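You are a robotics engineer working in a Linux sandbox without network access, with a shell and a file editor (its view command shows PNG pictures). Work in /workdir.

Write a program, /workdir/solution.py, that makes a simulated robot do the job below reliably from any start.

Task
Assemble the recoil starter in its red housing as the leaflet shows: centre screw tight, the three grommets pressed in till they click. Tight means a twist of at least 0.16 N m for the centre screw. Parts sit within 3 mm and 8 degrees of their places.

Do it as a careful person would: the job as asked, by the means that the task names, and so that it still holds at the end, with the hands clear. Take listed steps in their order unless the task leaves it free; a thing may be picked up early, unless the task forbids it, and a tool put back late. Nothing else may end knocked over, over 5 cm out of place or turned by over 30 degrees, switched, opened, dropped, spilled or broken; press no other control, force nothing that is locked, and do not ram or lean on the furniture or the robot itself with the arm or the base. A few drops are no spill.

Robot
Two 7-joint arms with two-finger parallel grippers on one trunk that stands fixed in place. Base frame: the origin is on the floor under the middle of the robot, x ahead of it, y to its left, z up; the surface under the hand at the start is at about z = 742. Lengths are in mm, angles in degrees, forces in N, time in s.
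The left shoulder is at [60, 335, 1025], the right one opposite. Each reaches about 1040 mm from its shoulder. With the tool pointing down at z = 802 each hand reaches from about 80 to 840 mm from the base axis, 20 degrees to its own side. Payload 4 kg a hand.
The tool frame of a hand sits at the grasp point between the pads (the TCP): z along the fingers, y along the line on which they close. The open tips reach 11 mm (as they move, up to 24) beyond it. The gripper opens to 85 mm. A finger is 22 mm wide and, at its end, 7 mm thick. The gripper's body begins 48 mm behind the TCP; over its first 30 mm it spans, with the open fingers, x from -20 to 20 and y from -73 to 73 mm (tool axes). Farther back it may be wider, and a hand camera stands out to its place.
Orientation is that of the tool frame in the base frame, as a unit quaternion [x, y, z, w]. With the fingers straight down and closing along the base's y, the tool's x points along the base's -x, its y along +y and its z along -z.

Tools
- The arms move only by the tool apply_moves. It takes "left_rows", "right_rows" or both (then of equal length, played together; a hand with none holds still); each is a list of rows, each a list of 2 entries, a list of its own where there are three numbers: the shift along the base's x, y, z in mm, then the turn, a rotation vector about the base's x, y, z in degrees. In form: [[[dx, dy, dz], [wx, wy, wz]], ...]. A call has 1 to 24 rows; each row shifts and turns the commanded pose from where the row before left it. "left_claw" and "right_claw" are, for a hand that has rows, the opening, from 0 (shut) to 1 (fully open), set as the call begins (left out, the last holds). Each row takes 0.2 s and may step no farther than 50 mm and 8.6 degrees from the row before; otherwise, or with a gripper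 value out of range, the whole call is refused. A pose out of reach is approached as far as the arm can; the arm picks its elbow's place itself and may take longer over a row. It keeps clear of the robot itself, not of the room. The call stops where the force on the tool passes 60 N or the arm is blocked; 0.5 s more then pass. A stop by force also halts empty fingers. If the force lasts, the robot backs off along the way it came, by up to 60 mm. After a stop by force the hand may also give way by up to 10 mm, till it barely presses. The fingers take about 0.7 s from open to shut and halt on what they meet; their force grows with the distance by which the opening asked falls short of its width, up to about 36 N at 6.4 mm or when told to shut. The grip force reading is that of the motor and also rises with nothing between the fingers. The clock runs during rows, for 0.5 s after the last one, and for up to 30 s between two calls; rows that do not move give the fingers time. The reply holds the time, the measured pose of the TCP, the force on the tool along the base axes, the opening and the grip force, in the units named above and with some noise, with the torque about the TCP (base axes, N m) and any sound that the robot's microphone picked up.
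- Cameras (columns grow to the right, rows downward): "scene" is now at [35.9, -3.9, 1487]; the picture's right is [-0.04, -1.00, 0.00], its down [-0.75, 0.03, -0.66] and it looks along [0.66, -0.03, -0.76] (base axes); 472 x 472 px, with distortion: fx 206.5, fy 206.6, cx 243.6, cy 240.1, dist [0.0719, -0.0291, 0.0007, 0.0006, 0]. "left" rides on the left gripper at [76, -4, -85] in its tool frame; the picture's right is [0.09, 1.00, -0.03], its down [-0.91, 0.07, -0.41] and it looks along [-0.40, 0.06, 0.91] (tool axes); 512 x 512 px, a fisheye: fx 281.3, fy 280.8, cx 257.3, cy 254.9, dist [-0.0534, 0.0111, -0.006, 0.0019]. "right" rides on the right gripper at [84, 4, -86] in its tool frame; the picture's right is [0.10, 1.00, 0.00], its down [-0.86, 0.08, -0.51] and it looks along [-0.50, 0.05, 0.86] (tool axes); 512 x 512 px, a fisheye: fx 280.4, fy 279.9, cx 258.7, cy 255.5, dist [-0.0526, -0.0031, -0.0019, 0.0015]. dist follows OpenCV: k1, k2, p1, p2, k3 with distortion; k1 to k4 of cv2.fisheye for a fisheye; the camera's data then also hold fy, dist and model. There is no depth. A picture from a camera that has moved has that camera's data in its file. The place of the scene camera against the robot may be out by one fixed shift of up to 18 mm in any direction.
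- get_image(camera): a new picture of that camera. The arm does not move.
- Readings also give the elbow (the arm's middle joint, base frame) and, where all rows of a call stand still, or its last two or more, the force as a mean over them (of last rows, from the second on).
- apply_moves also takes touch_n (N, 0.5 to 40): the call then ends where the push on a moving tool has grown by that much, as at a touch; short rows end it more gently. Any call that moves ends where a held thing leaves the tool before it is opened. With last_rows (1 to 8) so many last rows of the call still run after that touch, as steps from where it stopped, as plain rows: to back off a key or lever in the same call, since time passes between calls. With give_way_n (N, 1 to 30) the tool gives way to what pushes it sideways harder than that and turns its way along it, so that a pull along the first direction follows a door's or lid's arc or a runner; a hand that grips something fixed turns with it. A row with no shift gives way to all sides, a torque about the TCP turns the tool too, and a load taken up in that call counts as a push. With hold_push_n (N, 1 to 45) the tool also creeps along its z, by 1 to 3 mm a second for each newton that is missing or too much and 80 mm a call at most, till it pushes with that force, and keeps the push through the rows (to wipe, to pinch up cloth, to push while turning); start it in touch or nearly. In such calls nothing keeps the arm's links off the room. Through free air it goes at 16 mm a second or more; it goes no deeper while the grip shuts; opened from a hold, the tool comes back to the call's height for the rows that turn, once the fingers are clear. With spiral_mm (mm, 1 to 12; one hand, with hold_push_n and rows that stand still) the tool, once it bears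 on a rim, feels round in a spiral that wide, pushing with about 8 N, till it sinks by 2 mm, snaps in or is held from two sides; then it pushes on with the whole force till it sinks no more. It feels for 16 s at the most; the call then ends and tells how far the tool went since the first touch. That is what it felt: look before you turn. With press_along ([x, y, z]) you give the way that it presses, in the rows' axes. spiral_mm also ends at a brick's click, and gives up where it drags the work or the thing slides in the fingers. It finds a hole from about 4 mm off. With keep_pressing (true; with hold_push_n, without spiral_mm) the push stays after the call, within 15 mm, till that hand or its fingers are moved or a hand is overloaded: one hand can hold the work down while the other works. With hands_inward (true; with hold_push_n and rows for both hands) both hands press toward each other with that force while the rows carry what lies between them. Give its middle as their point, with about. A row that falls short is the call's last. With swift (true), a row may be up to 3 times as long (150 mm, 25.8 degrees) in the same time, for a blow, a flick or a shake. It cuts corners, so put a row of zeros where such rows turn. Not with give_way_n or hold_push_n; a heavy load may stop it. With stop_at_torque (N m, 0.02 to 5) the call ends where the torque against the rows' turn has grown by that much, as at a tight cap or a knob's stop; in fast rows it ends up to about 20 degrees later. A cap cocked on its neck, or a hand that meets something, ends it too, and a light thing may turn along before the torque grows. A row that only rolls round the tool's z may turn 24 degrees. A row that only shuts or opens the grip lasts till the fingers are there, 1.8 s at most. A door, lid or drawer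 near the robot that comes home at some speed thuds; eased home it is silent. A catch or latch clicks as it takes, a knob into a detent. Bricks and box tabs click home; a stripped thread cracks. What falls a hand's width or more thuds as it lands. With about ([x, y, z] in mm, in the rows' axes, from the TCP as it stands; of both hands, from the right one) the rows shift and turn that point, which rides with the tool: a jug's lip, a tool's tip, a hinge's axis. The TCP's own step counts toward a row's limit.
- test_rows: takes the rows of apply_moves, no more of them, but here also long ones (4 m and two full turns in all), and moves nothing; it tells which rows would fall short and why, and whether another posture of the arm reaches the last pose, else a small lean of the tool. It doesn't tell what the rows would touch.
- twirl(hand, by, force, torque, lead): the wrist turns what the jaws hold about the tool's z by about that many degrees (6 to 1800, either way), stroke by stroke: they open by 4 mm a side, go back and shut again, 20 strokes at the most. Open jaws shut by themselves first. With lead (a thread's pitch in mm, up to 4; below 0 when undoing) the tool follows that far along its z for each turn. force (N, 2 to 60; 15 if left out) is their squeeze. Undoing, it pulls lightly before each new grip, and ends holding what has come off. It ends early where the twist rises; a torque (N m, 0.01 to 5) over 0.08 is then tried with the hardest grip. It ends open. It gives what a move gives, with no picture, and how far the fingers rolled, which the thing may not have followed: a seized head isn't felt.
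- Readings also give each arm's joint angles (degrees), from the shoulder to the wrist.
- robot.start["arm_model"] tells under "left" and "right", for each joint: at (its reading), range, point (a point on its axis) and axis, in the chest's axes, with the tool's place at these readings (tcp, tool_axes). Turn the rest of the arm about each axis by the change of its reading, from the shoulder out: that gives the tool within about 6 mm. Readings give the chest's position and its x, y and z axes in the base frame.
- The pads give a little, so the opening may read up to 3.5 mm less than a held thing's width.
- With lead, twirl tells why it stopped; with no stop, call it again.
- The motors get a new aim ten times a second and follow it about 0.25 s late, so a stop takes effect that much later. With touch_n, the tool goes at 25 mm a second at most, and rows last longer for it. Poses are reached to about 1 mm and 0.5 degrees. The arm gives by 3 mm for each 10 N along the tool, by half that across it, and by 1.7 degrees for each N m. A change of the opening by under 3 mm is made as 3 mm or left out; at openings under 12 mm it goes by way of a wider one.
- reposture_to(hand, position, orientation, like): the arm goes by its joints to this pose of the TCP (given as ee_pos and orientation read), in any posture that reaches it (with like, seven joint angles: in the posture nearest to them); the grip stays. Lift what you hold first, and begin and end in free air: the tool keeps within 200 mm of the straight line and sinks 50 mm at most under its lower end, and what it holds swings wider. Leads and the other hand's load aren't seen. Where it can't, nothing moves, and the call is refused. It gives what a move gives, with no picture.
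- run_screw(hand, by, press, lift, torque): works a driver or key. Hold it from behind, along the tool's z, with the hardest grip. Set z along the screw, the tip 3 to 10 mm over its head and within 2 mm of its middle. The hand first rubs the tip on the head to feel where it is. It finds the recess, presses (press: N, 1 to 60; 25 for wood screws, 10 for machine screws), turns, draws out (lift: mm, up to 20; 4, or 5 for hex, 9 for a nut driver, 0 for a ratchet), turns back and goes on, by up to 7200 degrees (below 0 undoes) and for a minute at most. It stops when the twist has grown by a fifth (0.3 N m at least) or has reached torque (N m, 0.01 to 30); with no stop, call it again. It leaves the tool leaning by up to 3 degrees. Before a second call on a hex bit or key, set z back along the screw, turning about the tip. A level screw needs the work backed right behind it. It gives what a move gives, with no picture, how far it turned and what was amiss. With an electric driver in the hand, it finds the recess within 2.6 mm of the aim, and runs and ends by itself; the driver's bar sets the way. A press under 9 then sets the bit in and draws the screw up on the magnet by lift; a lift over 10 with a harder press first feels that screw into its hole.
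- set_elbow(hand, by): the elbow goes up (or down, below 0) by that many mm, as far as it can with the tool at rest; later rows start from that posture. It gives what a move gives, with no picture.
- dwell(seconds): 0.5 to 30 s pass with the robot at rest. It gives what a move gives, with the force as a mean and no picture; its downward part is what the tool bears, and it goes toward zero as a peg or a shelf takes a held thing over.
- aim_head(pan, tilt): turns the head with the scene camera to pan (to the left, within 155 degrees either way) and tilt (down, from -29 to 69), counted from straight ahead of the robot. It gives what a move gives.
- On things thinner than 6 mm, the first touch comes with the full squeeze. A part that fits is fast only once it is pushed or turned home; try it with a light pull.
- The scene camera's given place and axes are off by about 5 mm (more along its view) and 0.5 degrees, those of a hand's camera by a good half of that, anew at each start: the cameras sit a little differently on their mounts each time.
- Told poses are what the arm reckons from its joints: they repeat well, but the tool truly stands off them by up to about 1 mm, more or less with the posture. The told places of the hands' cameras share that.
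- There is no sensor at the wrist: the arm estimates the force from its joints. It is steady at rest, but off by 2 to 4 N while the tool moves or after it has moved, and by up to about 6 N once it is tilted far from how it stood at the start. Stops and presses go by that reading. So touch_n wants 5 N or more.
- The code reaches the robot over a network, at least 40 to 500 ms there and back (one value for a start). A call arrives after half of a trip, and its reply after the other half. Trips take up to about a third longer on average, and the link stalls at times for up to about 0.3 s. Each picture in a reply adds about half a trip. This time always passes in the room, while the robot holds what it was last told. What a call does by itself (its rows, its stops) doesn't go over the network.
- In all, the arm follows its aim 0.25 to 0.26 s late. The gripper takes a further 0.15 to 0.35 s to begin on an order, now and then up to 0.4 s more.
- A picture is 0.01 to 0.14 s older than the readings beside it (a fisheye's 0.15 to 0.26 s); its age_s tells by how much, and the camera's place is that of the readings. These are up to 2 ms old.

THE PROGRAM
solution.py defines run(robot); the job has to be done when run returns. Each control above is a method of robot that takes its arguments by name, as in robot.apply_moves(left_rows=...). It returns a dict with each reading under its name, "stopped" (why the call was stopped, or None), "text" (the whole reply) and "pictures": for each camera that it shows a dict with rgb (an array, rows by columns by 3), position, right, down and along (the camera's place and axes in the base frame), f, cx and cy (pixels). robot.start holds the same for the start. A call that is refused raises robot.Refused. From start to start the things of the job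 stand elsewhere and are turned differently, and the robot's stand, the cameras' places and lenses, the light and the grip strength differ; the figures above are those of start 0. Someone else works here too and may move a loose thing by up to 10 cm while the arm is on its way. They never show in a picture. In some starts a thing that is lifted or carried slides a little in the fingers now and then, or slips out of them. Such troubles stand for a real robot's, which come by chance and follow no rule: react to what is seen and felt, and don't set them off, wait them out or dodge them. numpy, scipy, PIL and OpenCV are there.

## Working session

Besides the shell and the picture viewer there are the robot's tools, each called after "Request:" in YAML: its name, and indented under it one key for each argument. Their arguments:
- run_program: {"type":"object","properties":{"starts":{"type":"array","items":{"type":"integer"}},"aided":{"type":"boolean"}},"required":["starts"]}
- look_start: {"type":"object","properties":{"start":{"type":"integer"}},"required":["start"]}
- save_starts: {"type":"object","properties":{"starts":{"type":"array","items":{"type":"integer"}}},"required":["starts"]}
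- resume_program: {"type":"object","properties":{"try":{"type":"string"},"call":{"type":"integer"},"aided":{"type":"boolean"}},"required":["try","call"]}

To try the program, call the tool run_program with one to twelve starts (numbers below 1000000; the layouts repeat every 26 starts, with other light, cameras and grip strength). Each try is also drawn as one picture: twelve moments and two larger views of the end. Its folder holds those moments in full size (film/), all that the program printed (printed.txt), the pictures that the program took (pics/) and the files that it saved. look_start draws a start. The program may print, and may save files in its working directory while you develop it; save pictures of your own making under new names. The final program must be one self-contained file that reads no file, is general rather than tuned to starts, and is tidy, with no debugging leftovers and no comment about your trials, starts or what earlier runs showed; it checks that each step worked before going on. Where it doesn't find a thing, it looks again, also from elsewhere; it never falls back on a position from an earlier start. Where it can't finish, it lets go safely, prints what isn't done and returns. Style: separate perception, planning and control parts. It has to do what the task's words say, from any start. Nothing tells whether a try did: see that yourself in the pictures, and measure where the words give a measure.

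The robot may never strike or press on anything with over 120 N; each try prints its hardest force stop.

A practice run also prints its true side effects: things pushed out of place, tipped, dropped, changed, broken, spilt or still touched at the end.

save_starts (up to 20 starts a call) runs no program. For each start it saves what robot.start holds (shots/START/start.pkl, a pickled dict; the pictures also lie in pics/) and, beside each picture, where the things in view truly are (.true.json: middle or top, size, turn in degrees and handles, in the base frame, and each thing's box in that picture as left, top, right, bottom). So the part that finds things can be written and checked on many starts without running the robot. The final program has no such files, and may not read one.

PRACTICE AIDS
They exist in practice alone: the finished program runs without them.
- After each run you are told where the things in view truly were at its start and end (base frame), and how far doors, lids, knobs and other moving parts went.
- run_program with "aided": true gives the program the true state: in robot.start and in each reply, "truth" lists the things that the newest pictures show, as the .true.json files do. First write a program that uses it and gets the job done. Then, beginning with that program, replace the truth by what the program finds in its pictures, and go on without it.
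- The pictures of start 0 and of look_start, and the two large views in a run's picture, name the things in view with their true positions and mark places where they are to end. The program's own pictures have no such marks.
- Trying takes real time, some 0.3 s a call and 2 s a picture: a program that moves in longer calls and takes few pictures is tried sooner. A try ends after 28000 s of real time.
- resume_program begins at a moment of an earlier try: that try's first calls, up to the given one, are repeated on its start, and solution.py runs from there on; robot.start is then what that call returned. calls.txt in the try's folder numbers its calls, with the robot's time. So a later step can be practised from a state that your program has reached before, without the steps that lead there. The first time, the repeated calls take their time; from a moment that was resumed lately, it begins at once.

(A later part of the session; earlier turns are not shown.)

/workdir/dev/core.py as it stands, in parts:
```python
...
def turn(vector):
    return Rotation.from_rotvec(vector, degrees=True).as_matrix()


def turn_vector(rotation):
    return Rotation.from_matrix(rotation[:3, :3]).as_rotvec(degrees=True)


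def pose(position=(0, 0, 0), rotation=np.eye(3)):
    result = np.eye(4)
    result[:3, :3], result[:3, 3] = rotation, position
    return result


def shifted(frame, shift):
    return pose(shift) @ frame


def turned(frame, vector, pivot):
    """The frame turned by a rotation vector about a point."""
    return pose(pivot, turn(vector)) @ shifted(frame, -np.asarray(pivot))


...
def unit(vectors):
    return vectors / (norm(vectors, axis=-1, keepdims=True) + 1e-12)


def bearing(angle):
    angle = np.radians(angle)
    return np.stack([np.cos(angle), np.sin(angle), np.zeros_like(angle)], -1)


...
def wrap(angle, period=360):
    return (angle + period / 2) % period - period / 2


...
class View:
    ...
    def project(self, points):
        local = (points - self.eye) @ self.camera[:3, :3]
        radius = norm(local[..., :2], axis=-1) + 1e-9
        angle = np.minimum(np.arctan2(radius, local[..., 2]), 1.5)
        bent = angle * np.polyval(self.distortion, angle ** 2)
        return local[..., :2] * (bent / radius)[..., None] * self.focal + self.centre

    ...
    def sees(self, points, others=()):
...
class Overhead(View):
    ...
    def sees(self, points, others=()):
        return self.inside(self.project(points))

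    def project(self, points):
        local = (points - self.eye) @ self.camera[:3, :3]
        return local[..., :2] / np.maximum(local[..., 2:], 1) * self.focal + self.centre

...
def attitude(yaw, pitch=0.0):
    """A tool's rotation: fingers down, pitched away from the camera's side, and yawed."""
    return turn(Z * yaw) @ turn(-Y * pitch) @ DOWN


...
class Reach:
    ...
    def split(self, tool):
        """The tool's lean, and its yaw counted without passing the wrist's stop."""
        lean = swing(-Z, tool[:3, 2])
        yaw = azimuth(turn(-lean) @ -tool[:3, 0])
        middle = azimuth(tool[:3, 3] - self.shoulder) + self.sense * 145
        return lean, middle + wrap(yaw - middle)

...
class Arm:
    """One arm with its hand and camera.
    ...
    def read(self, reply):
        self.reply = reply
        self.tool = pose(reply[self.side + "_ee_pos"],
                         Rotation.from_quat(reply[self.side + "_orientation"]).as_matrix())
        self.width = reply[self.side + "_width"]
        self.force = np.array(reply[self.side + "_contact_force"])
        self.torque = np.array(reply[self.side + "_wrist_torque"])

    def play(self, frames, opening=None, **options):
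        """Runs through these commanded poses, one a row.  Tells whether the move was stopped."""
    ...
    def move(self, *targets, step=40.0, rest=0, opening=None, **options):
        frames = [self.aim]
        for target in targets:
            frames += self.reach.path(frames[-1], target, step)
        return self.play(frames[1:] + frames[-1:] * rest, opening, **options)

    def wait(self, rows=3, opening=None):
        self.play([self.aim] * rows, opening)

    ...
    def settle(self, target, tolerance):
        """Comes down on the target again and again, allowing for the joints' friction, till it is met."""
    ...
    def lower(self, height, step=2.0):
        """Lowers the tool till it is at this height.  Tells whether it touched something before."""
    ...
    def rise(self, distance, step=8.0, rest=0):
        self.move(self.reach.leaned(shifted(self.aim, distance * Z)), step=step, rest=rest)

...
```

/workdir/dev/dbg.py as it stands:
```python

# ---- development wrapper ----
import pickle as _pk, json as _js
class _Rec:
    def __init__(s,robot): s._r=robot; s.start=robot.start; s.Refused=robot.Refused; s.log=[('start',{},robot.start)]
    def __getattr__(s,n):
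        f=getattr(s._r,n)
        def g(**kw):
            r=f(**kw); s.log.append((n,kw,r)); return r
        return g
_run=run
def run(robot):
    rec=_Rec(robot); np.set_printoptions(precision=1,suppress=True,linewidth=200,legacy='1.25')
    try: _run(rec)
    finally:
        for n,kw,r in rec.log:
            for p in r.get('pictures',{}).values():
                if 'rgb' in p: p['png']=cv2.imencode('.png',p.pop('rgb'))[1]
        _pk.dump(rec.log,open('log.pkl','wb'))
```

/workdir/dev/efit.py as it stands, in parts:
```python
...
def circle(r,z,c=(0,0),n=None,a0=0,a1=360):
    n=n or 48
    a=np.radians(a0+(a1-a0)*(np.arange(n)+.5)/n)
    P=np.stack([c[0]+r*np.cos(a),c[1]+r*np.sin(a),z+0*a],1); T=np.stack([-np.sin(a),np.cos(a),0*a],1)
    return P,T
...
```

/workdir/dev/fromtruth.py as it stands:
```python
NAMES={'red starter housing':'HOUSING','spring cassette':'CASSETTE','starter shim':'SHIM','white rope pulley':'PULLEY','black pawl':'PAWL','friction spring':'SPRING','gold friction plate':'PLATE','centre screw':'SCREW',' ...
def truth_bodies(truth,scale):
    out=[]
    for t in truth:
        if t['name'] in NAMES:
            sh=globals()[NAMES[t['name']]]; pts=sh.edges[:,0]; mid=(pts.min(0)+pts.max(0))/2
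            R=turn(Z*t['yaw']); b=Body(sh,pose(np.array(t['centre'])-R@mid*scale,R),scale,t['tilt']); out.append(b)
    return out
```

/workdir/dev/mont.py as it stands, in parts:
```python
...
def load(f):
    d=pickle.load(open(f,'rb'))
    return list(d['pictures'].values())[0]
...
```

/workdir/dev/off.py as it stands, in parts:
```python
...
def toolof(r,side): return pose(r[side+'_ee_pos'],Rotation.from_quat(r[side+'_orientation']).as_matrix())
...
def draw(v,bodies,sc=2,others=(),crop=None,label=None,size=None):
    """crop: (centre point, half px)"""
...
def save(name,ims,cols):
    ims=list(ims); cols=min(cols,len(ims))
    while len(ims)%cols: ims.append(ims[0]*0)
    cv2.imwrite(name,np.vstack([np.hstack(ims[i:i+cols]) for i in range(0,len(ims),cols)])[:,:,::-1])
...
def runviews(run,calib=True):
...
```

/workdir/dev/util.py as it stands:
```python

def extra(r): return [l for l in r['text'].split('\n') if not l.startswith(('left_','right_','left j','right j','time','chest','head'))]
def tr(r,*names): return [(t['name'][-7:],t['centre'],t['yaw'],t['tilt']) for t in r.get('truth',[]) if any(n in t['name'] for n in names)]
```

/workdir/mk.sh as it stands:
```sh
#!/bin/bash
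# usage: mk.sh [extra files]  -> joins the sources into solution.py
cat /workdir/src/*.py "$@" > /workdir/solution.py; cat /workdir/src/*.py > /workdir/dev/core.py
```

```bash
cd /workdir; cat runs/012_start53/printed.txt | sed 's/\.0\b//g' | cut -c1-260 | head -26
```

```text
grip [534.8  51.  818.8] 40 [-1.2 -0.4  1.8] 60 0 [] []
0 [534.9  50.9 818.3] -125 [-2.5 -2.2  8.5] -30 0 [] [([542, 49, 762], -110), ([535, 52, 786], -171)]
grip [535.2  51.3 816.3] 40 [-0.1  0.3  7.5] -60 10 [] []
1 [535.4  51.  816.1] 18 [-0.1  0.  -0.8] 100 10 ['stopped in row 2 (right hand): the torque grew by the amount asked; th'] []
grip [535.3  51.3 816.2] 40 [-0.2 -0.4  0.8] 70 10 [] [([541, 48, 762], -109), ([534, 51, 787], -80)]
T [536.1  51.2 815.9] 20 [-5.3 -6.1 18.4] 0 10 [] [([541, 49, 762], -109), ([534, 51, 786], -98)]
T [536.6  51.2 815.8] 0 [-5.3 -4.8 18.8] -30 10 [] [([542, 49, 762], -109), ([535, 51, 786], -117)]
T [536.6  50.9 815.6] -20 [-4.5 -4.7 18.3] 50 10 [] [([542, 49, 762], -109), ([535, 52, 786], -137)]
grip [537.1  52.7 816.1] 40 [-3.3 -1.4 16.9] 130 10 [] [([542, 50, 762], -109), ([535, 52, 786], -78)]
T [537.4  52.7 815.8] 20 [-2.4 -3.2 18.1] 150 10 [] [([542, 50, 762], -109), ([536, 52, 786], -97)]
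T [537.6  52.3 815.8] 0 [-2.4 -3.  18.7] 70 10 [] [([543, 50, 762], -109), ([536, 52, 786], -117)]
T [537.8  51.7 815.6] -20 [-2.6 -4.7 17.2] 40 10 [] [([543, 50, 762], -109), ([536, 53, 786], -137)]
grip [537.7  53.6 815.9] 40 [-1.8  0.1 17.7] 130 10 [] [([543, 51, 762], -110), ([536, 53, 786], -78)]
T [538.   53.2 815.8] 20 [-2.1 -1.7 18.4] 60 10 [] [([543, 51, 762], -110), ([536, 53, 786], -98)]
T [538.1  52.8 815.8] 0 [-1.8 -2.3 17.6] 40 10 [] [([543, 51, 762], -110), ([536, 53, 786], -118)]
T [538.   52.4 815.8] -20 [-2.2 -3.  18.7] -110 10 [] [([543, 51, 762], -110), ([536, 53, 786], -137)]
```

```bash
cd /workdir; tail -3 runs/011_start53/calls.txt; cat > dev/exp5.py <<'E'

def run(robot):
    arm=Arm(robot,'right')
    def show(tag,pic=True):
        r=robot.get_image(camera='right') if pic else {}
        print(tag,arm.tool[:3,3],round(arm.reach.split(arm.tool)[1]),arm.force,arm.width,[e[:40] for e in extra(arm.reply)],[(t[1][:2],t[2]) for t in tr(r,'housing','centre screw')])
    arm.rise(8,rest=2); arm.aim=arm.tool
    xy=np.array([531.5,54.6])
    def at(yaw,z): return pose((*xy,z),attitude(yaw))
    for push in (8,20,30,40):
        arm.wait(4,15)
        arm.move(at(40,820)); arm.aim=arm.tool
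        arm.settle(at(40,815),0.4)
        arm.lower(800,step=1); show('down',False)
        arm.wait(5,0); show('grip')
        T=[]
        for j in range(12):
            arm.play([turned(arm.aim,-Z*4*i,arm.aim[:3,3]) for i in (1,2,3)],hold_push_n=push); T.append(round(arm.torque[2]*100))
        print(push,T,np.mean(T)); show('end')
        arm.wait(4,15); arm.rise(20,rest=2); arm.aim=arm.tool
E
./mk.sh dev/util.py dev/exp5.py dev/dbg.py
```

```text
380 870.0 s get_image
381 898.1 s twirl
382 898.3 s get_image
```

Request:
resume_program:
  try: "011_start53"
  call: 381
  aided: true

```text
start 53: the program ran to its end; ended at 1060 s after 101 calls; force stops 0; side effects: rs dish is still touched; rs screw is still touched; picture: runs/013_start53/film.png
truly, at the start (base frame, mm): red starter housing middle [540.0, 53.0, 762.0], turned -114.0 degrees; spring cassette middle [534.0, 364.0, 745.0], turned -40.0 degrees; starter shim middle [590.0, -65.0, 756.0], turned -86.0 degrees; white rope pulley middle [619.0, 250.0, 752.0], turned -99.0 degrees; black pawl middle [681.0, -50.0, 753.0], turned 9.0 degrees; black pawl middle [638.0, -84.0, 753.0], turned -15.0 degrees; friction spring middle [609.0, -111.0, 753.0], turned -121.0 degrees; gold friction plate middle [489.0, 195.0, 744.0], turned -75.0 degrees; centre screw middle [676.0, -101.0, 757.0], turned -84.0 degrees; rubber grommet middle [523.0, -65.0, 758.0], turned -87.0 degrees; rubber grommet middle [509.0, -123.0, 757.0], turned -107.0 degrees; rubber grommet middle [542.0, -141.0, 757.0], turned -82.0 degrees; new filter middle [492.0, 475.0, 764.0], turned -56.0 degrees; scrap tray middle [657.0, 447.0, 755.0], turned -80.0 degrees; cross screwdriver middle [726.0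, 45.0, 754.0], turned -74.0 degrees; orange ring nut middle [619.0, -321.0, 750.0], turned -37.0 degrees
truly, at the end (base frame, mm): red starter housing middle [530.0, 62.0, 762.0], turned 89.0 degrees; white rope pulley middle [537.0, 62.0, 768.0], turned -90.0 degrees; black pawl middle [681.0, -50.0, 753.0], turned 9.0 degrees; black pawl middle [531.0, 81.0, 777.0], turned 88.0 degrees; gold friction plate middle [537.0, 62.0, 786.0], turned 152.0 degrees; centre screw middle [537.0, 62.0, 780.0], turned 163.0 degrees; rubber grommet middle [523.0, -65.0, 758.0], turned -87.0 degrees; rubber grommet middle [477.0, 63.0, 768.0], turned 81.0 degrees; rubber grommet middle [569.0, 11.0, 771.0], turned 97.0 degrees; cross screwdriver middle [726.0, 45.0, 754.0], turned -74.0 degrees; new filter middle [492.0, 475.0, 764.0], turned -56.0 degrees; recoil starter leaflet middle [888.0, 105.0, 882.0], turned -85.0 degrees; scrap tray middle [657.0, 447.0, 755.0], turned -80.0 degrees; orange ring nut middle [619.0, -321.0, 750.0], turned -37.0 degrees; grey hose tail middle [724.0, -323.0, 762.0], turned -121.0 degrees
down [532.   54.8 809.8] 40 [-0.5 -1.1  0.1] 14.8 ['stopped in row 11 (right hand): the forc'] []
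grip [532.   54.7 810.6] 40 [ 0.  -0.8  0.9] 10.0 [] [([524.0, 54.0], 95.0), ([531.0, 55.0], -147.0)]
8 [-9, -1, 5, 3, 0, -2, -5, -9, -2, 1, 8, -4] -1.25
end [531.7  55.1 810.2] -104 [-1.8 -1.6  8.2] 10.0 [] [([524.0, 55.0], 95.0), ([532.0, 56.0], 70.0)]
down [531.6  55.1 809.6] 40 [-0.3 -1.2  0.4] 14.8 ['stopped in row 11 (right hand): the forc'] []
grip [531.3  55.8 810.3] 40 [-0.5  0.3  1.5] 10.0 [] [([524.0, 55.0], 95.0), ([531.0, 56.0], 70.0)]
20 [-8, -10, 4, 5, 11, -5, -10, -5, -4, -3, -18, 2] -3.4166666666666665
end [533.3  56.9 809.6] -104 [-3.2 -2.3 20.6] 10.0 [] [([526.0, 56.0], 95.0), ([533.0, 57.0], -75.0)]
down [531.8  54.7 808.8] 40 [-1.3 -1.7  1.7] 14.8 ['stopped in row 11 (right hand): the forc'] []
grip [532.   54.4 810. ] 40 [-1.4 -0.5  3. ] 10.0 [] [([525.0, 54.0], 95.0), ([532.0, 55.0], -76.0)]
30 [-5, 10, 1, 7, 4, 9, 16, 23, 30, 11, 19, 26] 12.583333333333334
end [534.5  56.2 809. ] -104 [-5.3 -3.4 30.1] 10.0 [] [([527.0, 56.0], 94.0), ([535.0, 57.0], -178.0)]
down [531.2  54.7 809. ] 40 [ 0.  -0.8  1.3] 14.8 ['stopped in row 12 (right hand): the forc'] []
grip [531.   55.1 809.4] 40 [-0.3  0.1  1.2] 10.4 [] [([524.0, 55.0], 94.0), ([531.0, 55.0], -178.0)]
40 [3, 15, 17, -7, 6, 7, 16, 12, 16, 20, 30, 18] 12.75
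end [534.8  56.5 809. ] -104 [-8.5 -7.5 39.7] 10.0 [] [([529.0, 63.0], 89.0), ([536.0, 63.0], 163.0)]
```

```bash
cd /workdir; cat > dev/lg.py <<'E'
import sys
from off import *
exec(open('/workdir/dev/util.py').read())
log=pickle.load(open(f'/workdir/runs/{sys.argv[1]}/log.pkl','rb'))
for i in range(len(log))[int(sys.argv[2]):int(sys.argv[3]) if len(sys.argv)>3 else None]:
    n,kw,r=log[i]
    s=kw.get('hand') or ('left' if 'left_rows' in kw else 'right')
    if s+'_ee_pos' not in r: print(i,n,kw.get('camera')); continue
    rows=np.array(kw.get(s+'_rows',np.zeros((1,2,3))))
    print(i,s[0],len(rows),*np.round(rows.sum(0),1),{k.replace(s+'_',''):np.round(v,2).tolist() for k,v in kw.items() if 'rows' not in k and k!='hand'},np.array(r[s+'_ee_pos']),np.array(r[s+'_contact_force']),r[s+'_width'],[e[8:75] for e in extra(r)])
E
cd dev; python lg.py 013_start53 -6; python lg.py 013_start53 48 62; python - <<'E'
import pickle,glob
for f in sorted(glob.glob('/workdir/runs/*/log.pkl')):
    L=pickle.load(open(f,'rb')); g=[max(r.get(s+'_grip_force',0) for n,k,r in L) for s in('left','right')]
    if max(g)>10: print(f[14:26],g)
E
```

```text
96 r 3 [0. 0. 0.] [ -0.  -0. -12.] {'hold_push_n': 40} [535.7  53.7 809.2] [ -8.4 -10.   39.8] 10.0 []
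97 r 3 [0. 0. 0.] [ -0.  -0. -12.] {'hold_push_n': 40} [535.8  55.8 809. ] [-7.1 -7.2 39.6] 10.0 []
98 r 3 [0. 0. 0.] [ -0.   0. -12.] {'hold_push_n': 40} [534.8  56.5 809. ] [-8.5 -7.5 39.7] 10.0 []
99 get_image right
100 r 4 [0. 0. 0.] [-0. -0.  0.] {'claw': 0.18} [536.   55.8 809.1] [-0.4 -0.8 -0.3] 15.2 []
101 r 5 [ 0.  0. 20.] [-0.  0.  0.] {} [535.5  55.9 808.5] [ 2.1 -0.8  8. ] 15.6 []
48 r 3 [0. 0. 0.] [  0.  -0. -12.] {'hold_push_n': 20} [532.7  56.7 809.6] [-3.7 -1.8 18.8] 10.0 []
49 r 3 [0. 0. 0.] [ -0.  -0. -12.] {'hold_push_n': 20} [532.9  56.8 809.6] [-4.4 -1.  19.2] 10.0 []
50 r 3 [0. 0. 0.] [  0.  -0. -12.] {'hold_push_n': 20} [533.1  56.9 809.5] [-3.3 -1.2 20.4] 10.0 []
51 r 3 [0. 0. 0.] [ -0.  -0. -12.] {'hold_push_n': 20} [533.2  57.  809.5] [-3.8 -0.9 19.5] 10.0 []
52 r 3 [0. 0. 0.] [ -0.  -0. -12.] {'hold_push_n': 20} [533.3  56.9 809.6] [-3.2 -2.3 20.6] 10.0 []
53 get_image right
54 r 4 [0. 0. 0.] [ 0. -0.  0.] {'claw': 0.18} [534.   57.  809.4] [-1.  -0.6 -0.4] 14.8 []
55 r 5 [ 0.  0. 20.] [-0. -0. -0.] {} [531.4  55.2 815.8] [-0.9 -0.7 -0.5] 14.8 []
56 r 4 [0. 0. 0.] [ 0.  0. -0.] {'claw': 0.18} [531.4  55.2 815.8] [-0.9 -0.7 -0.5] 14.8 []
57 r 18 [ 0.1 -0.6  4.2] [ -0.4   0.2 143.6] {} [530.8  54.9 819.4] [-0.8  0.1 -0.4] 14.8 []
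58 r 1 [ 0.7 -0.3  1.6] [0.3 0.2 0.3] {} [531.   54.7 820.8] [-0.6 -0.1  0. ] 14.8 []
59 r 6 [ 0.  0. -6.] [0. 0. 0.] {} [531.6  55.  814.9] [-0.6 -0.5  0.2] 14.8 []
60 r 1 [-0.1 -0.4  6.1] [ 0.  0. -0.] {} [531.6  54.2 821.7] [-1.  -0.4  0.3] 14.8 []
61 r 6 [ 0.  0. -6.] [0. 0. 0.] {} [531.2  54.5 814.9] [-1.7 -0.8  0.3] 14.8 []
008_start53/ [31.5, 31.3]
010_start53/ [31.4, 31.6]
011_start53/ [0.1, 31.1]
012_start53/ [0.2, 31.7]
013_start53/ [0.2, 31.4]
```

```bash
cd /workdir; cat > dev/exp5.py <<'E'

def run(robot):
    arm=Arm(robot,'right')
    def show(tag,pic=True):
        r=robot.get_image(camera='right') if pic else {}
        t=tr(r,'housing','centre screw')
        print(tag,arm.tool[:3,3],arm.force,arm.width,t and (t[1][1][:2],t[0][2],wrap(t[1][2]-t[0][2])))
    xy=np.array([531.5,54.6])
    def at(yaw,z): return pose((*xy,z),attitude(yaw))
    def push(f):
        for _ in range(5):
            if abs(arm.force[2]-f)<2: break
            arm.move(shifted(arm.aim,-Z*(f-arm.force[2])/2.5),step=2,rest=1)
    for gap,f,op in ((1,0,14),(1,10,14),(1,10,14),(0,10,14),(0,10,14),(0,20,14),(0,20,14),(0,30,14),(0,30,14),(0,42,14),(0,42,14),(0,12,22),(0,25,22)):
        arm.move(at(10,818)); arm.aim=arm.tool
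        arm.settle(at(10,814),0.6)
        arm.lower(800,step=1); z0=arm.tool[2,3]
        if gap: arm.rise(4,rest=1); arm.lower(z0+gap+0.3)
        else: push(f)
        arm.wait(5,0)
        if gap and f: push(f)
        T=[]
        for j in range(10):
            arm.play([turned(arm.aim,-Z*3*i,arm.aim[:3,3]) for i in (1,2,3)]); T.append(round(arm.torque[2]*100))
        show((gap,f,z0,np.mean(T[2:])))
        arm.wait(4,op+1); arm.rise(12+f/1.5,rest=2); arm.aim=arm.tool
E
./mk.sh dev/util.py dev/exp5.py dev/dbg.py
```

```text
(no output)
```

Request:
resume_program:
  try: "013_start53"
  call: 436
  aided: true

```text
start 53: the program crashed; ended at 1083 s after 65 calls; force stops 0; side effects: rs screw is still touched; picture: runs/014_start53/film.png
truly, at the start (base frame, mm): red starter housing middle [540.0, 53.0, 762.0], turned -114.0 degrees; spring cassette middle [534.0, 364.0, 745.0], turned -40.0 degrees; starter shim middle [590.0, -65.0, 756.0], turned -86.0 degrees; white rope pulley middle [619.0, 250.0, 752.0], turned -99.0 degrees; black pawl middle [681.0, -50.0, 753.0], turned 9.0 degrees; black pawl middle [638.0, -84.0, 753.0], turned -15.0 degrees; friction spring middle [609.0, -111.0, 753.0], turned -121.0 degrees; gold friction plate middle [489.0, 195.0, 744.0], turned -75.0 degrees; centre screw middle [676.0, -101.0, 757.0], turned -84.0 degrees; rubber grommet middle [523.0, -65.0, 758.0], turned -87.0 degrees; rubber grommet middle [509.0, -123.0, 757.0], turned -107.0 degrees; rubber grommet middle [542.0, -141.0, 757.0], turned -82.0 degrees; new filter middle [492.0, 475.0, 764.0], turned -56.0 degrees; scrap tray middle [657.0, 447.0, 755.0], turned -80.0 degrees; cross screwdriver middle [726.0, 45.0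, 754.0], turned -74.0 degrees; orange ring nut middle [619.0, -321.0, 750.0], turned -37.0 degrees
truly, at the end (base frame, mm): red starter housing middle [527.0, 54.0, 762.0], turned 69.0 degrees; white rope pulley middle [534.0, 51.0, 768.0], turned -111.0 degrees; black pawl middle [681.0, -50.0, 753.0], turned 9.0 degrees; black pawl middle [534.0, 71.0, 777.0], turned 67.0 degrees; gold friction plate middle [534.0, 51.0, 786.0], turned 132.0 degrees; rubber grommet middle [523.0, -65.0, 758.0], turned -87.0 degrees; rubber grommet middle [478.0, 73.0, 768.0], turned 60.0 degrees; cross screwdriver middle [726.0, 45.0, 754.0], turned -74.0 degrees; new filter middle [492.0, 475.0, 764.0], turned -56.0 degrees; recoil starter leaflet middle [888.0, 105.0, 882.0], turned -85.0 degrees; scrap tray middle [657.0, 447.0, 755.0], turned -80.0 degrees; orange ring nut middle [619.0, -321.0, 750.0], turned -37.0 degrees; grey hose tail middle [724.0, -323.0, 762.0], turned -121.0 degrees
(1, 0, 809.5, 10.0) [531.7  55.2 812.1] [ 0.6 -0.4  2.2] 0.0 ([532.0, 55.0], 95.0, 123.0)
(1, 10, 809.1, 9.875) [534.3  55.5 809.4] [ 1.  -0.7  7.6] 10.0 ([535.0, 52.0], 69.0, 89.0)
Traceback (most recent call last):
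  File "solution.py", line 1319, in run
    try: _run(rec)
         ~~~~^^^^^
  File "solution.py", line 1304, in run
    show((gap,f,z0,np.mean(T[2:])))
    ~~~~^^^^^^^^^^^^^^^^^^^^^^^^^^^
  File "solution.py", line 1286, in show
    print(tag,arm.tool[:3,3],arm.force,arm.width,t and (t[1][1][:2],t[0][2],wrap(t[1][2]-t[0][2])))
                                                        ~^^^
IndexError: list index out of range
```

```bash
cd /workdir; python - <<'E'
s=open('dev/exp5.py').read()
s=s.replace("t and (t[1][1][:2]","len(t)>1 and (t[1][1][:2]").replace("(1,0,14),(1,10,14),(1,10,14),(0,10,14),(0,10,14),","(0,10,14),(0,15,14),")
s=s.replace("        show((gap,f,z0,np.mean(T[2:])))\n","        tag=(f,z0,np.mean(T[2:]),arm.tool[2,3],arm.force,arm.width)\n").replace("arm.rise(12+f/1.5,rest=2); arm.aim=arm.tool","arm.rise(12+f/1.5,rest=2); arm.aim=arm.tool; show(tag)")
s=s.replace("print(tag,arm.tool[:3,3],arm.force,arm.width,","print(*tag,")
s=s.replace("(0,42,14),(0,12,22),(0,25,22)","(0,42,22),(0,25,22),(0,40,22)")
open('dev/exp5.py','w').write(s)
E
./mk.sh dev/util.py dev/exp5.py dev/dbg.py
```

```text
(no output)
```

Request:
resume_program:
  try: "013_start53"
  call: 436
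  aided: true

```text
start 53: the program ran to its end; ended at 1369 s after 228 calls; force stops 0; side effects: none; picture: runs/015_start53/film.png
truly, at the start (base frame, mm): red starter housing middle [540.0, 53.0, 762.0], turned -114.0 degrees; spring cassette middle [534.0, 364.0, 745.0], turned -40.0 degrees; starter shim middle [590.0, -65.0, 756.0], turned -86.0 degrees; white rope pulley middle [619.0, 250.0, 752.0], turned -99.0 degrees; black pawl middle [681.0, -50.0, 753.0], turned 9.0 degrees; black pawl middle [638.0, -84.0, 753.0], turned -15.0 degrees; friction spring middle [609.0, -111.0, 753.0], turned -121.0 degrees; gold friction plate middle [489.0, 195.0, 744.0], turned -75.0 degrees; centre screw middle [676.0, -101.0, 757.0], turned -84.0 degrees; rubber grommet middle [523.0, -65.0, 758.0], turned -87.0 degrees; rubber grommet middle [509.0, -123.0, 757.0], turned -107.0 degrees; rubber grommet middle [542.0, -141.0, 757.0], turned -82.0 degrees; new filter middle [492.0, 475.0, 764.0], turned -56.0 degrees; scrap tray middle [657.0, 447.0, 755.0], turned -80.0 degrees; cross screwdriver middle [726.0, 45.0, 754.0], turned -74.0 degrees; orange ring nut middle [619.0, -321.0, 750.0], turned -37.0 degrees
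truly, at the end (base frame, mm): red starter housing middle [523.0, 59.0, 762.0], turned 85.0 degrees; white rope pulley middle [530.0, 58.0, 768.0], turned -94.0 degrees; black pawl middle [681.0, -50.0, 753.0], turned 9.0 degrees; black pawl middle [525.0, 78.0, 777.0], turned 79.0 degrees; gold friction plate middle [530.0, 58.0, 786.0], turned 144.0 degrees; centre screw middle [530.0, 58.0, 780.0], turned 148.0 degrees; rubber grommet middle [523.0, -65.0, 758.0], turned -87.0 degrees; rubber grommet middle [470.0, 63.0, 768.0], turned 77.0 degrees; rubber grommet middle [559.0, 5.0, 771.0], turned 93.0 degrees; cross screwdriver middle [726.0, 45.0, 754.0], turned -74.0 degrees; new filter middle [492.0, 475.0, 764.0], turned -56.0 degrees; recoil starter leaflet middle [888.0, 105.0, 882.0], turned -85.0 degrees; scrap tray middle [657.0, 447.0, 755.0], turned -80.0 degrees; orange ring nut middle [619.0, -321.0, 750.0], turned -37.0 degrees; grey hose tail middle [724.0, -323.0, 762.0], turned -121.0 degrees
10 808.9 2.875 809.3 [-0.6 -0.3  6.4] 10.0 ([532.0, 56.0], 95.0, 99.0)
15 809.1 5.25 809.2 [-2.5 -3.7 16.7] 10.0 ([531.0, 57.0], 94.0, 79.0)
20 809.3 11.375 809.1 [-1.8 -4.9 19.4] 10.0 ([532.0, 59.0], 92.0, 76.0)
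20 812.0 7.5 809.2 [-1.1 -4.3 18.5] 10.0 ([532.0, 59.0], 91.0, 73.0)
30 812.1 5.75 811.5 [-1.3 -1.1 27.3] 0.0 ([532.0, 58.0], 90.0, 72.0)
30 809.3 6.5 809.2 [-5.9 -5.7 27.1] 10.0 ([532.0, 59.0], 89.0, 70.0)
42 812.0 6.5 811.5 [-3.1 -5.4 40.1] 0.0 ([531.0, 57.0], 90.0, 68.0)
42 809.5 7.5 809.0 [ -6.8 -11.   41.2] 10.4 ([530.0, 59.0], 88.0, 66.0)
25 814.5 14.875 809.2 [-3.2 -5.8 24.8] 10.4 ([532.0, 58.0], 88.0, 64.0)
40 808.8 8.0 808.9 [-6.7 -9.4 38.4] 10.4 ([530.0, 58.0], 85.0, 63.0)
```

```bash
cd /workdir/dev; cat > a2.py <<'E'
from off import *
for run in sys.argv[1:]:
    log=pickle.load(open(f'/workdir/runs/{run}/log.pkl','rb')); seq=[]; last=None
    for i,(n,kw,r) in enumerate(log+[('apply_moves',{'right_rows':np.zeros((1,2,3))},log[0][2])]):
        if n!='apply_moves': continue
        w=np.array(kw['right_rows']).sum(0)[1]
        if -13<w[2]<-5 and len(kw['right_rows'])==3:
            if not seq: r0=last; cmd=0
            cmd+=w[2]; d=turn_vector(toolof(r,'right')[:3,:3]@inv(turn(Z*cmd)@toolof(r0,'right')[:3,:3]))
            seq.append((d[2],r['right_wrist_torque'][2]))
        elif seq:
            s=np.array(seq); print(run[:3],i,'lag',np.round(s[:,0]*100).astype(int),'T',np.round(s[:,1]*100).astype(int),r0['right_wrist_torque'][2],r['right_wrist_torque'][2]); seq=[]
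        last=r
E
python a2.py 013_start53 014_start53 015_start53
```

```text
013 26 lag [-8  0 28  0 23 22 33 33 30 35 11  0] T [-9 -1  5  3  0 -2 -5 -9 -2  1  8 -4] 0.0 -0.05
013 54 lag [ 0 19 -1 30 -6  7  7 17 30 17 17 22] T [ -8 -10   4   5  11  -5 -10  -5  -4  -3 -18   2] -0.05 -0.04
013 78 lag [  0 -14   0   8   6  19   7  -3  35 -10  14 -14] T [-5 10  1  7  4  9 16 23 30 11 19 26] -0.01 0.17
013 100 lag [ 25  22  25  -1  -2 -15  22  22  19  24  31  37] T [ 3 15 17 -7  6  7 16 12 16 20 30 18] -0.04 0.08
014 15 lag [ 5 22 -1 13  9 86] T [ 0  1 -2  8  1  6] 0.0 0.05
014 21 lag [  8 -31 -50  -7] T [10 14 24 20] 0.05 0.17
014 43 lag [ 5 -1 46 36 21 11 19  1 39 -1] T [14 11  6 13  9 21 15 15  3 -3] 0.06 -0.05
014 66 lag [51 10 34 12 33 20 27 40 21 22] T [ 5  4  4  9  1  0 10 -2 12 20] 0.06 0.03
015 20 lag [28 11 11 -9  9 10 -9 -6 17  9] T [-5  5 -2  7  5  5  6  2 -1  1] -0.01 -0.08
015 41 lag [ -7  -1 -12  25   9  10  -9   4  17  18] T [11  8  8 10  9  5 14  2 -4 -2] 0.01 -0.13
015 65 lag [16 34  0 12 -3 34 31  3 10 27] T [ 6 12  3 14  1 17 20 12 10 14] 0.04 -0.05
015 87 lag [-18 -12  11  -9  -1  25   7  -6 -24  -7] T [-9 14  9  9  7  2  8  7  1 17] -0.11 0.05
015 108 lag [ -7 -24 -12  14 -23 -25   8 -11  -8  -6] T [ 9  6 -3  5 15 14  8 -4  1 10] 0.13 -0.05
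015 129 lag [39 34 47 36 33 48 30 43 56 25] T [ 13  10   6 -10  -7  10   8  20  17   8] 0.0 -0.02
015 151 lag [  5   0   0 -19 -12 -10 -13 -16  -9  -1] T [ -2 -14  -2  -2   6  11  15  13   2   9] -0.16 -0.01
015 175 lag [51 21 23  2 34  6 29 10 33 18] T [13  8 16  8 -4 10  7  5 10  8] 0.04 -0.09
015 204 lag [  5  10  11  12  19  -6  17  40  21 -10] T [ 7  7  6 12 16 10 10 20 19 26] 0.02 0.18
015 226 lag [39 57 68 49 34 46 53 50 63 64] T [ 3 15  8  2  3  8  5 16 13  9] -0.04 -0.03
```

```bash
cd /workdir; ls shots runs | tr '\n' ' '; cd dev; python - <<'E'
import pickle,glob,numpy as np
for f in sorted(glob.glob('/workdir/runs/009*/log.pkl'),key=lambda f:int(f.split('start')[1].split('/')[0])):
    L=pickle.load(open(f,'rb')); T={}
    for n,k,r in L:
        for t in r.get('truth',[]): T[t['name']]=t
    d=T.get('cross screwdriver'); h=T['red starter housing']
    print(f[18:26],h['centre'],d and (d['centre'],d['size'],d['yaw'],d['tilt'],d['handles']),[(n,*map(int,t['centre'][:2])) for n,t in T.items() if not any(w in n for w in('starter','cassette','pulley','pawl','friction','screw','grommet'))])
E
```

```text
runs: 002_start1 003_start0 005_start53 006_start53 007_start2 007_start53 008_start53 009_start0 009_start10 009_start11 009_start12 009_start2 009_start3 009_start4 009_start5 009_start6 009_start7 009_start8 009_start9 010_start53 011_start53 012_start53 013_start53 014_start53 015_start53  shots: 0 1 10 104 11 12 2 26 27 28 29 3 30 31 32 33 34 35 36 37 38 4 5 52 53 54 55 56 6 7 78 8 9 start0/l [659.0, 16.0, 765.0] ([777.0, 30.0, 758.0], [208.0, 34.0, 31.0], -113.0, 0, [[800.0, 83.0, 757.0]]) [('orange ring nut', 625, -392), ('iron impeller', 529, -487), ('red neck ring', 615, -465), ('grey hose tail', 726, -405), ('cream diffuser', 454, -613), ('scrap tray',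 772, 374), ('new filter', 558, 516)]
start2/l [578.0, -19.0, 760.0] ([770.0, -13.0, 753.0], [198.0, 33.0, 30.0], -95.0, 0, [[775.0, 42.0, 752.0]]) [('orange ring nut', 531, -347), ('red neck ring', 568, -478), ('iron impeller', 478, -498), ('grey hose tail', 678, -474), ('new filter', 607, 427), ('scrap tray', 733, 446)]
start3/l [676.0, 37.0, 770.0] ([849.0, 101.0, 763.0], [190.0, 31.0, 29.0], -88.0, 0, [[848.0, 153.0, 763.0]]) [('orange ring nut', 625, -310), ('iron impeller', 523, -438), ('red neck ring', 731, -434), ('grey hose tail', 800, -371), ('cream diffuser', 536, -589), ('new filter', 685, 572)]
start4/l [586.0, 28.0, 766.0] ([746.0, 125.0, 758.0], [210.0, 35.0, 32.0], -101.0, 0, [[757.0, 182.0, 758.0]]) [('orange ring nut', 567, -335), ('scrap tray', 695, 460), ('new filter', 512, 580), ('iron impeller', 522, -483), ('red neck ring', 637, -446), ('cream diffuser', 513, -628), ('grey hose tail', 765, -379)]
start5/l [581.0, 69.0, 766.0] ([726.0, 152.0, 758.0], [204.0, 34.0, 31.0], -102.0, 0, [[737.0, 208.0, 757.0]]) [('orange ring nut', 582, -284), ('red neck ring', 594, -397), ('grey hose tail', 663, -383), ('iron impeller', 509, -424), ('cream diffuser', 520, -542), ('scrap tray', 617, 479), ('new filter', 483, 588)]
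start6/l [601.0, 63.0, 756.0] ([692.0, 106.0, 749.0], [195.0, 32.0, 29.0], -62.0, 0, [[667.0, 153.0, 748.0]]) [('orange ring nut', 594, -363), ('iron impeller', 488, -472), ('red neck ring', 563, -439), ('cream diffuser', 483, -572), ('scrap tray', 710, 428), ('new filter', 488, 529), ('grey hose tail', 738, -401)]
start7/l [628.0, 76.0, 754.0] ([754.0, 26.0, 746.0], [194.0, 32.0, 29.0], -96.0, 0, [[760.0, 80.0, 746.0]]) [('orange ring nut', 608, -301), ('iron impeller', 507, -398), ('red neck ring', 688, -406), ('cream diffuser', 545, -555), ('scrap tray', 690, 464), ('new filter', 508, 585), ('grey hose tail', 761, -390)]
start8/l [562.0, 25.0, 753.0] ([720.0, 27.0, 746.0], [197.0, 33.0, 30.0], -81.0, 0, [[711.0, 81.0, 745.0]]) [('orange ring nut', 551, -355), ('iron impeller', 463, -471), ('red neck ring', 611, -445), ('grey hose tail', 730, -451), ('cream diffuser', 486, -626), ('scrap tray', 697, 428), ('new filter', 499, 514)]
start9/l [613.0, 41.0, 770.0] ([768.0, 162.0, 762.0], [192.0, 32.0, 29.0], -88.0, 0, [[766.0, 215.0, 762.0]]) [('scrap tray', 693, 441), ('orange ring nut', 625, -309), ('new filter', 539, 600), ('iron impeller', 514, -416), ('red neck ring', 629, -386), ('cream diffuser', 522, -605), ('grey hose tail', 784, -412)]
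start10/ [590.0, 68.0, 759.0] ([730.0, 78.0, 751.0], [195.0, 32.0, 29.0], -89.0, 0, [[729.0, 132.0, 751.0]]) [('orange ring nut', 577, -298), ('new filter', 455, 500), ('red neck ring', 671, -409), ('iron impeller', 500, -472), ('cream diffuser', 527, -573), ('scrap tray', 711, 477), ('grey hose tail', 776, -381)]
start11/ [607.0, 2.0, 766.0] ([772.0, -32.0, 758.0], [207.0, 34.0, 31.0], -93.0, 0, [[775.0, 25.0, 758.0]]) [('orange ring nut', 579, -362), ('new filter', 551, 433), ('iron impeller', 487, -464), ('red neck ring', 624, -477), ('cream diffuser', 502, -589), ('scrap tray', 729, 430), ('grey hose tail', 778, -419)]
start12/ [536.0, -6.0, 759.0] ([725.0, 81.0, 752.0], [193.0, 32.0, 29.0], -97.0, 0, [[732.0, 134.0, 752.0]]) [('orange ring nut', 556, -373), ('red neck ring', 564, -499), ('grey hose tail', 690, -429), ('iron impeller', 465, -542), ('cream diffuser', 436, -640), ('scrap tray', 709, 359), ('new filter', 584, 498)]
```

View /workdir/start0/pics/000_scene.png

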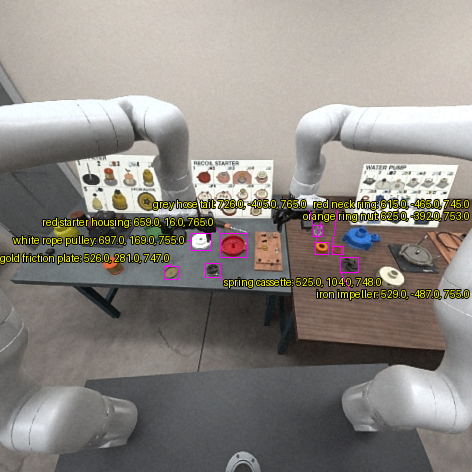

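```bash
cd /workdir/dev; cat > a3.py <<'E'
from off import *
ims=[]
for s in (0,2,3,4,5,6,7,8,9,10,11,12):
    V,log=runviews(f'009_start{s}',calib=False); T={}
    for n,k,r in log:
        for t in r.get('truth',[]): T[t['name']]=t
    d=T['cross screwdriver']; c=np.array(d['centre']); l=T.get('recoil starter leaflet')
    if l:
        n=bearing(l['yaw']+90); print(s,l['centre'],l['size'],l['yaw'],'gap to handle',round(-(np.array(d['handles'][0])-l['centre'])@n-l['size'][1]/2))
    v=min([v for v in V.values() if v.sees(c[None])[0] and v.sees(np.array(d['handles']))[0]] or list(V.values()),key=lambda v:norm(v.eye-c))
    ims.append(draw(v,[],crop=(c,125),size=375,label=str(s)))
save('/tmp/a.png',ims,4)
E
python a3.py
```

```text
0 [945.0, 8.0, 869.0] [402.0, 184.0, 254.0] -93.0 gap to handle 57
2 [919.0, 54.0, 874.0] [432.0, 198.0, 273.0] -96.0 gap to handle 43
3 [992.0, 92.0, 874.0] [398.0, 182.0, 251.0] -100.0 gap to handle 61
4 [914.0, 49.0, 879.0] [433.0, 198.0, 273.0] -88.0 gap to handle 53
5 [880.0, 193.0, 866.0] [390.0, 179.0, 247.0] -83.0 gap to handle 51
6 [879.0, 39.0, 872.0] [436.0, 200.0, 275.0] -90.0 gap to handle 112
7 [903.0, 94.0, 861.0] [408.0, 187.0, 258.0] -92.0 gap to handle 49
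8 [871.0, 4.0, 868.0] [433.0, 198.0, 273.0] -90.0 gap to handle 61
9 [915.0, 142.0, 880.0] [418.0, 192.0, 264.0] -91.0 gap to handle 54
10 [899.0, 70.0, 863.0] [400.0, 183.0, 252.0] -83.0 gap to handle 70
11 [918.0, 96.0, 872.0] [409.0, 188.0, 259.0] -91.0 gap to handle 48
12 [869.0, -46.0, 866.0] [405.0, 186.0, 256.0] -92.0 gap to handle 50
```

View /tmp/a.png

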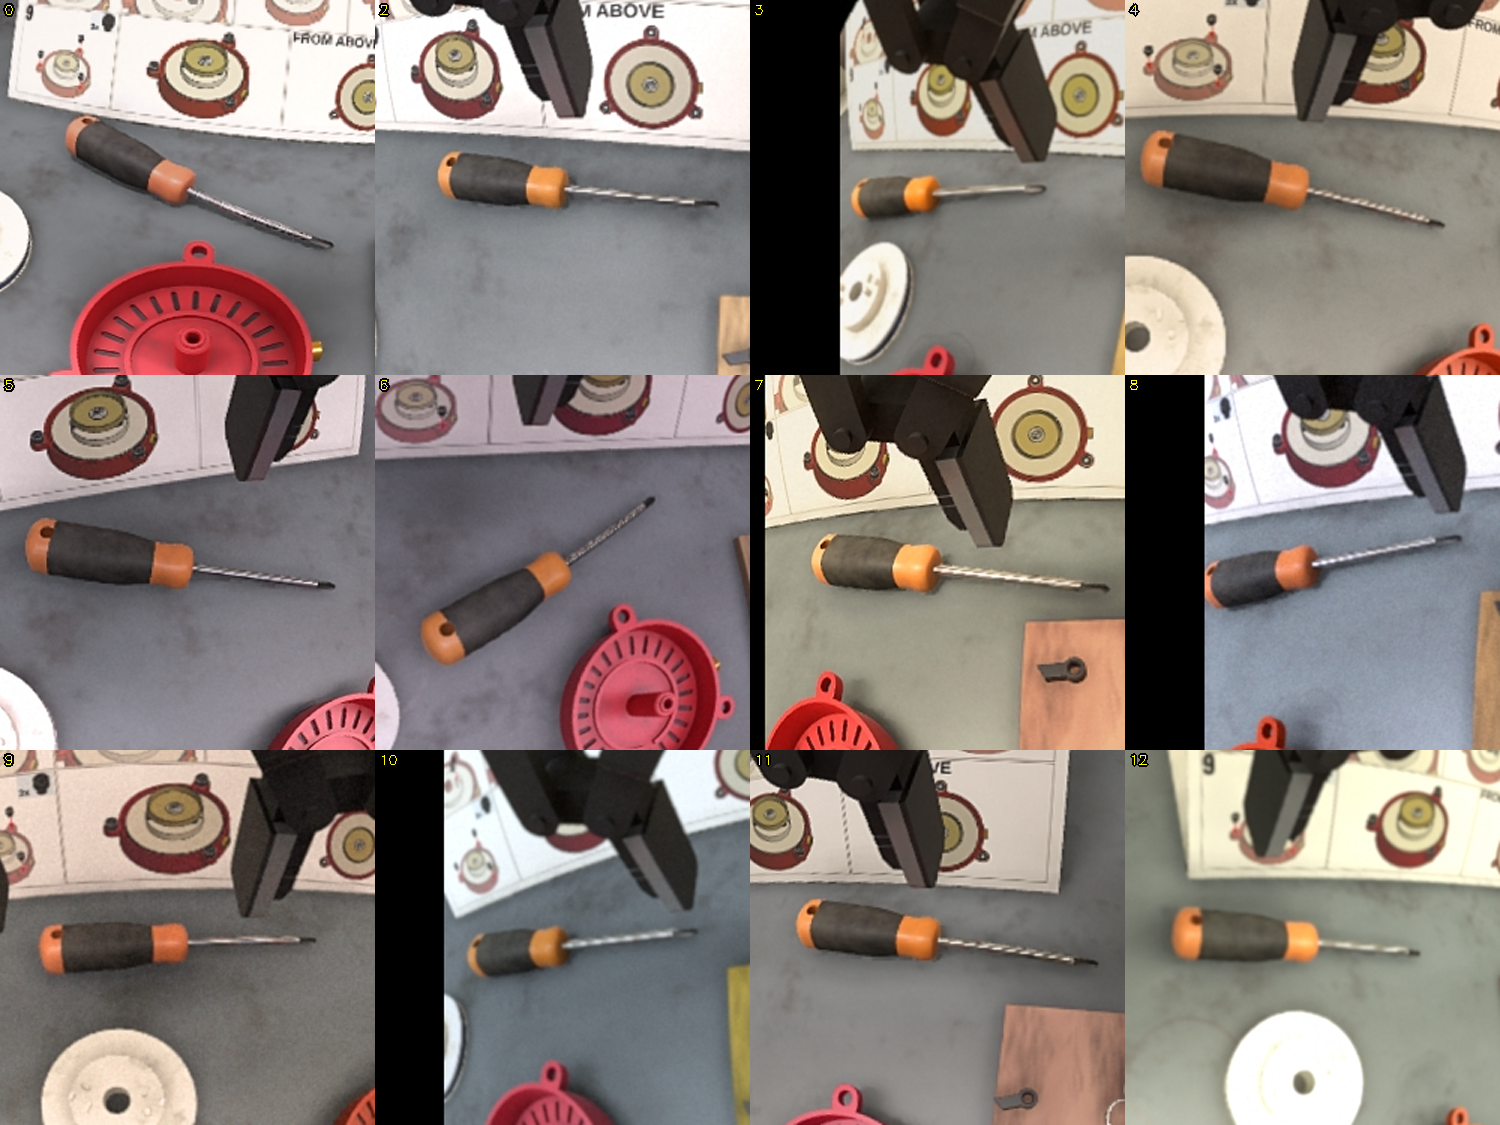

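```bash
cd /workdir/dev; cat > a4.py <<'E'
from off import *
ims=[]
for s in (0,5,6,7):
    V,log=runviews(f'009_start{s}'); T={}
    for n,k,r in log:
        for t in r.get('truth',[]): T[t['name']]=t
    d=T['cross screwdriver']; c=np.array(d['centre']); sc=d['size'][0]/200
    v=min([v for v in V.values() if v.sees(c[None])[0] and v.sees(np.array(d['handles']))[0]],key=lambda v:norm(v.eye-c))
    a=bearing(d['yaw']); w=unit(np.cross(v.eye-c,a))
    A,B=np.meshgrid(np.arange(-110,110,1/7),np.arange(-20,20,1/7))
    im=cv2.remap(v.rgb,v.project(c+sc*(A[...,None]*a+B[...,None]*w)).astype(np.float32),None,cv2.INTER_CUBIC)
    for x in range(-100,101,10):
        for y in range(-15,16,5): cv2.circle(im,((x+110)*7,(y+20)*7),1+(x%50==0),(0,255,255),-1)
    ims.append(im); print(d,v.eye-c)
save('/tmp/a.png',ims,1)
E
python a4.py
```

```text
{'name': 'cross screwdriver', 'centre': [777.0, 30.0, 758.0], 'size': [208.0, 34.0, 31.0], 'yaw': -113.0, 'tilt': 0, 'foot_top_z': [742.0, 773.0], 'handles': [[800.0, 83.0, 757.0]]} [-141.62 -168.    180.05]
{'name': 'cross screwdriver', 'centre': [726.0, 152.0, 758.0], 'size': [204.0, 34.0, 31.0], 'yaw': -102.0, 'tilt': 0, 'foot_top_z': [742.0, 773.0], 'handles': [[737.0, 208.0, 757.0]]} [-96.57  48.12 234.87]
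{'name': 'cross screwdriver', 'centre': [692.0, 106.0, 749.0], 'size': [195.0, 32.0, 29.0], 'yaw': -62.0, 'tilt': 0, 'foot_top_z': [734.0, 763.0], 'handles': [[667.0, 153.0, 748.0]]} [-69.57  91.24 249.4 ]
{'name': 'cross screwdriver', 'centre': [754.0, 26.0, 746.0], 'size': [194.0, 32.0, 29.0], 'yaw': -96.0, 'tilt': 0, 'foot_top_z': [732.0, 761.0], 'handles': [[760.0, 80.0, 746.0]]} [-119.3  -109.99  183.9 ]
```

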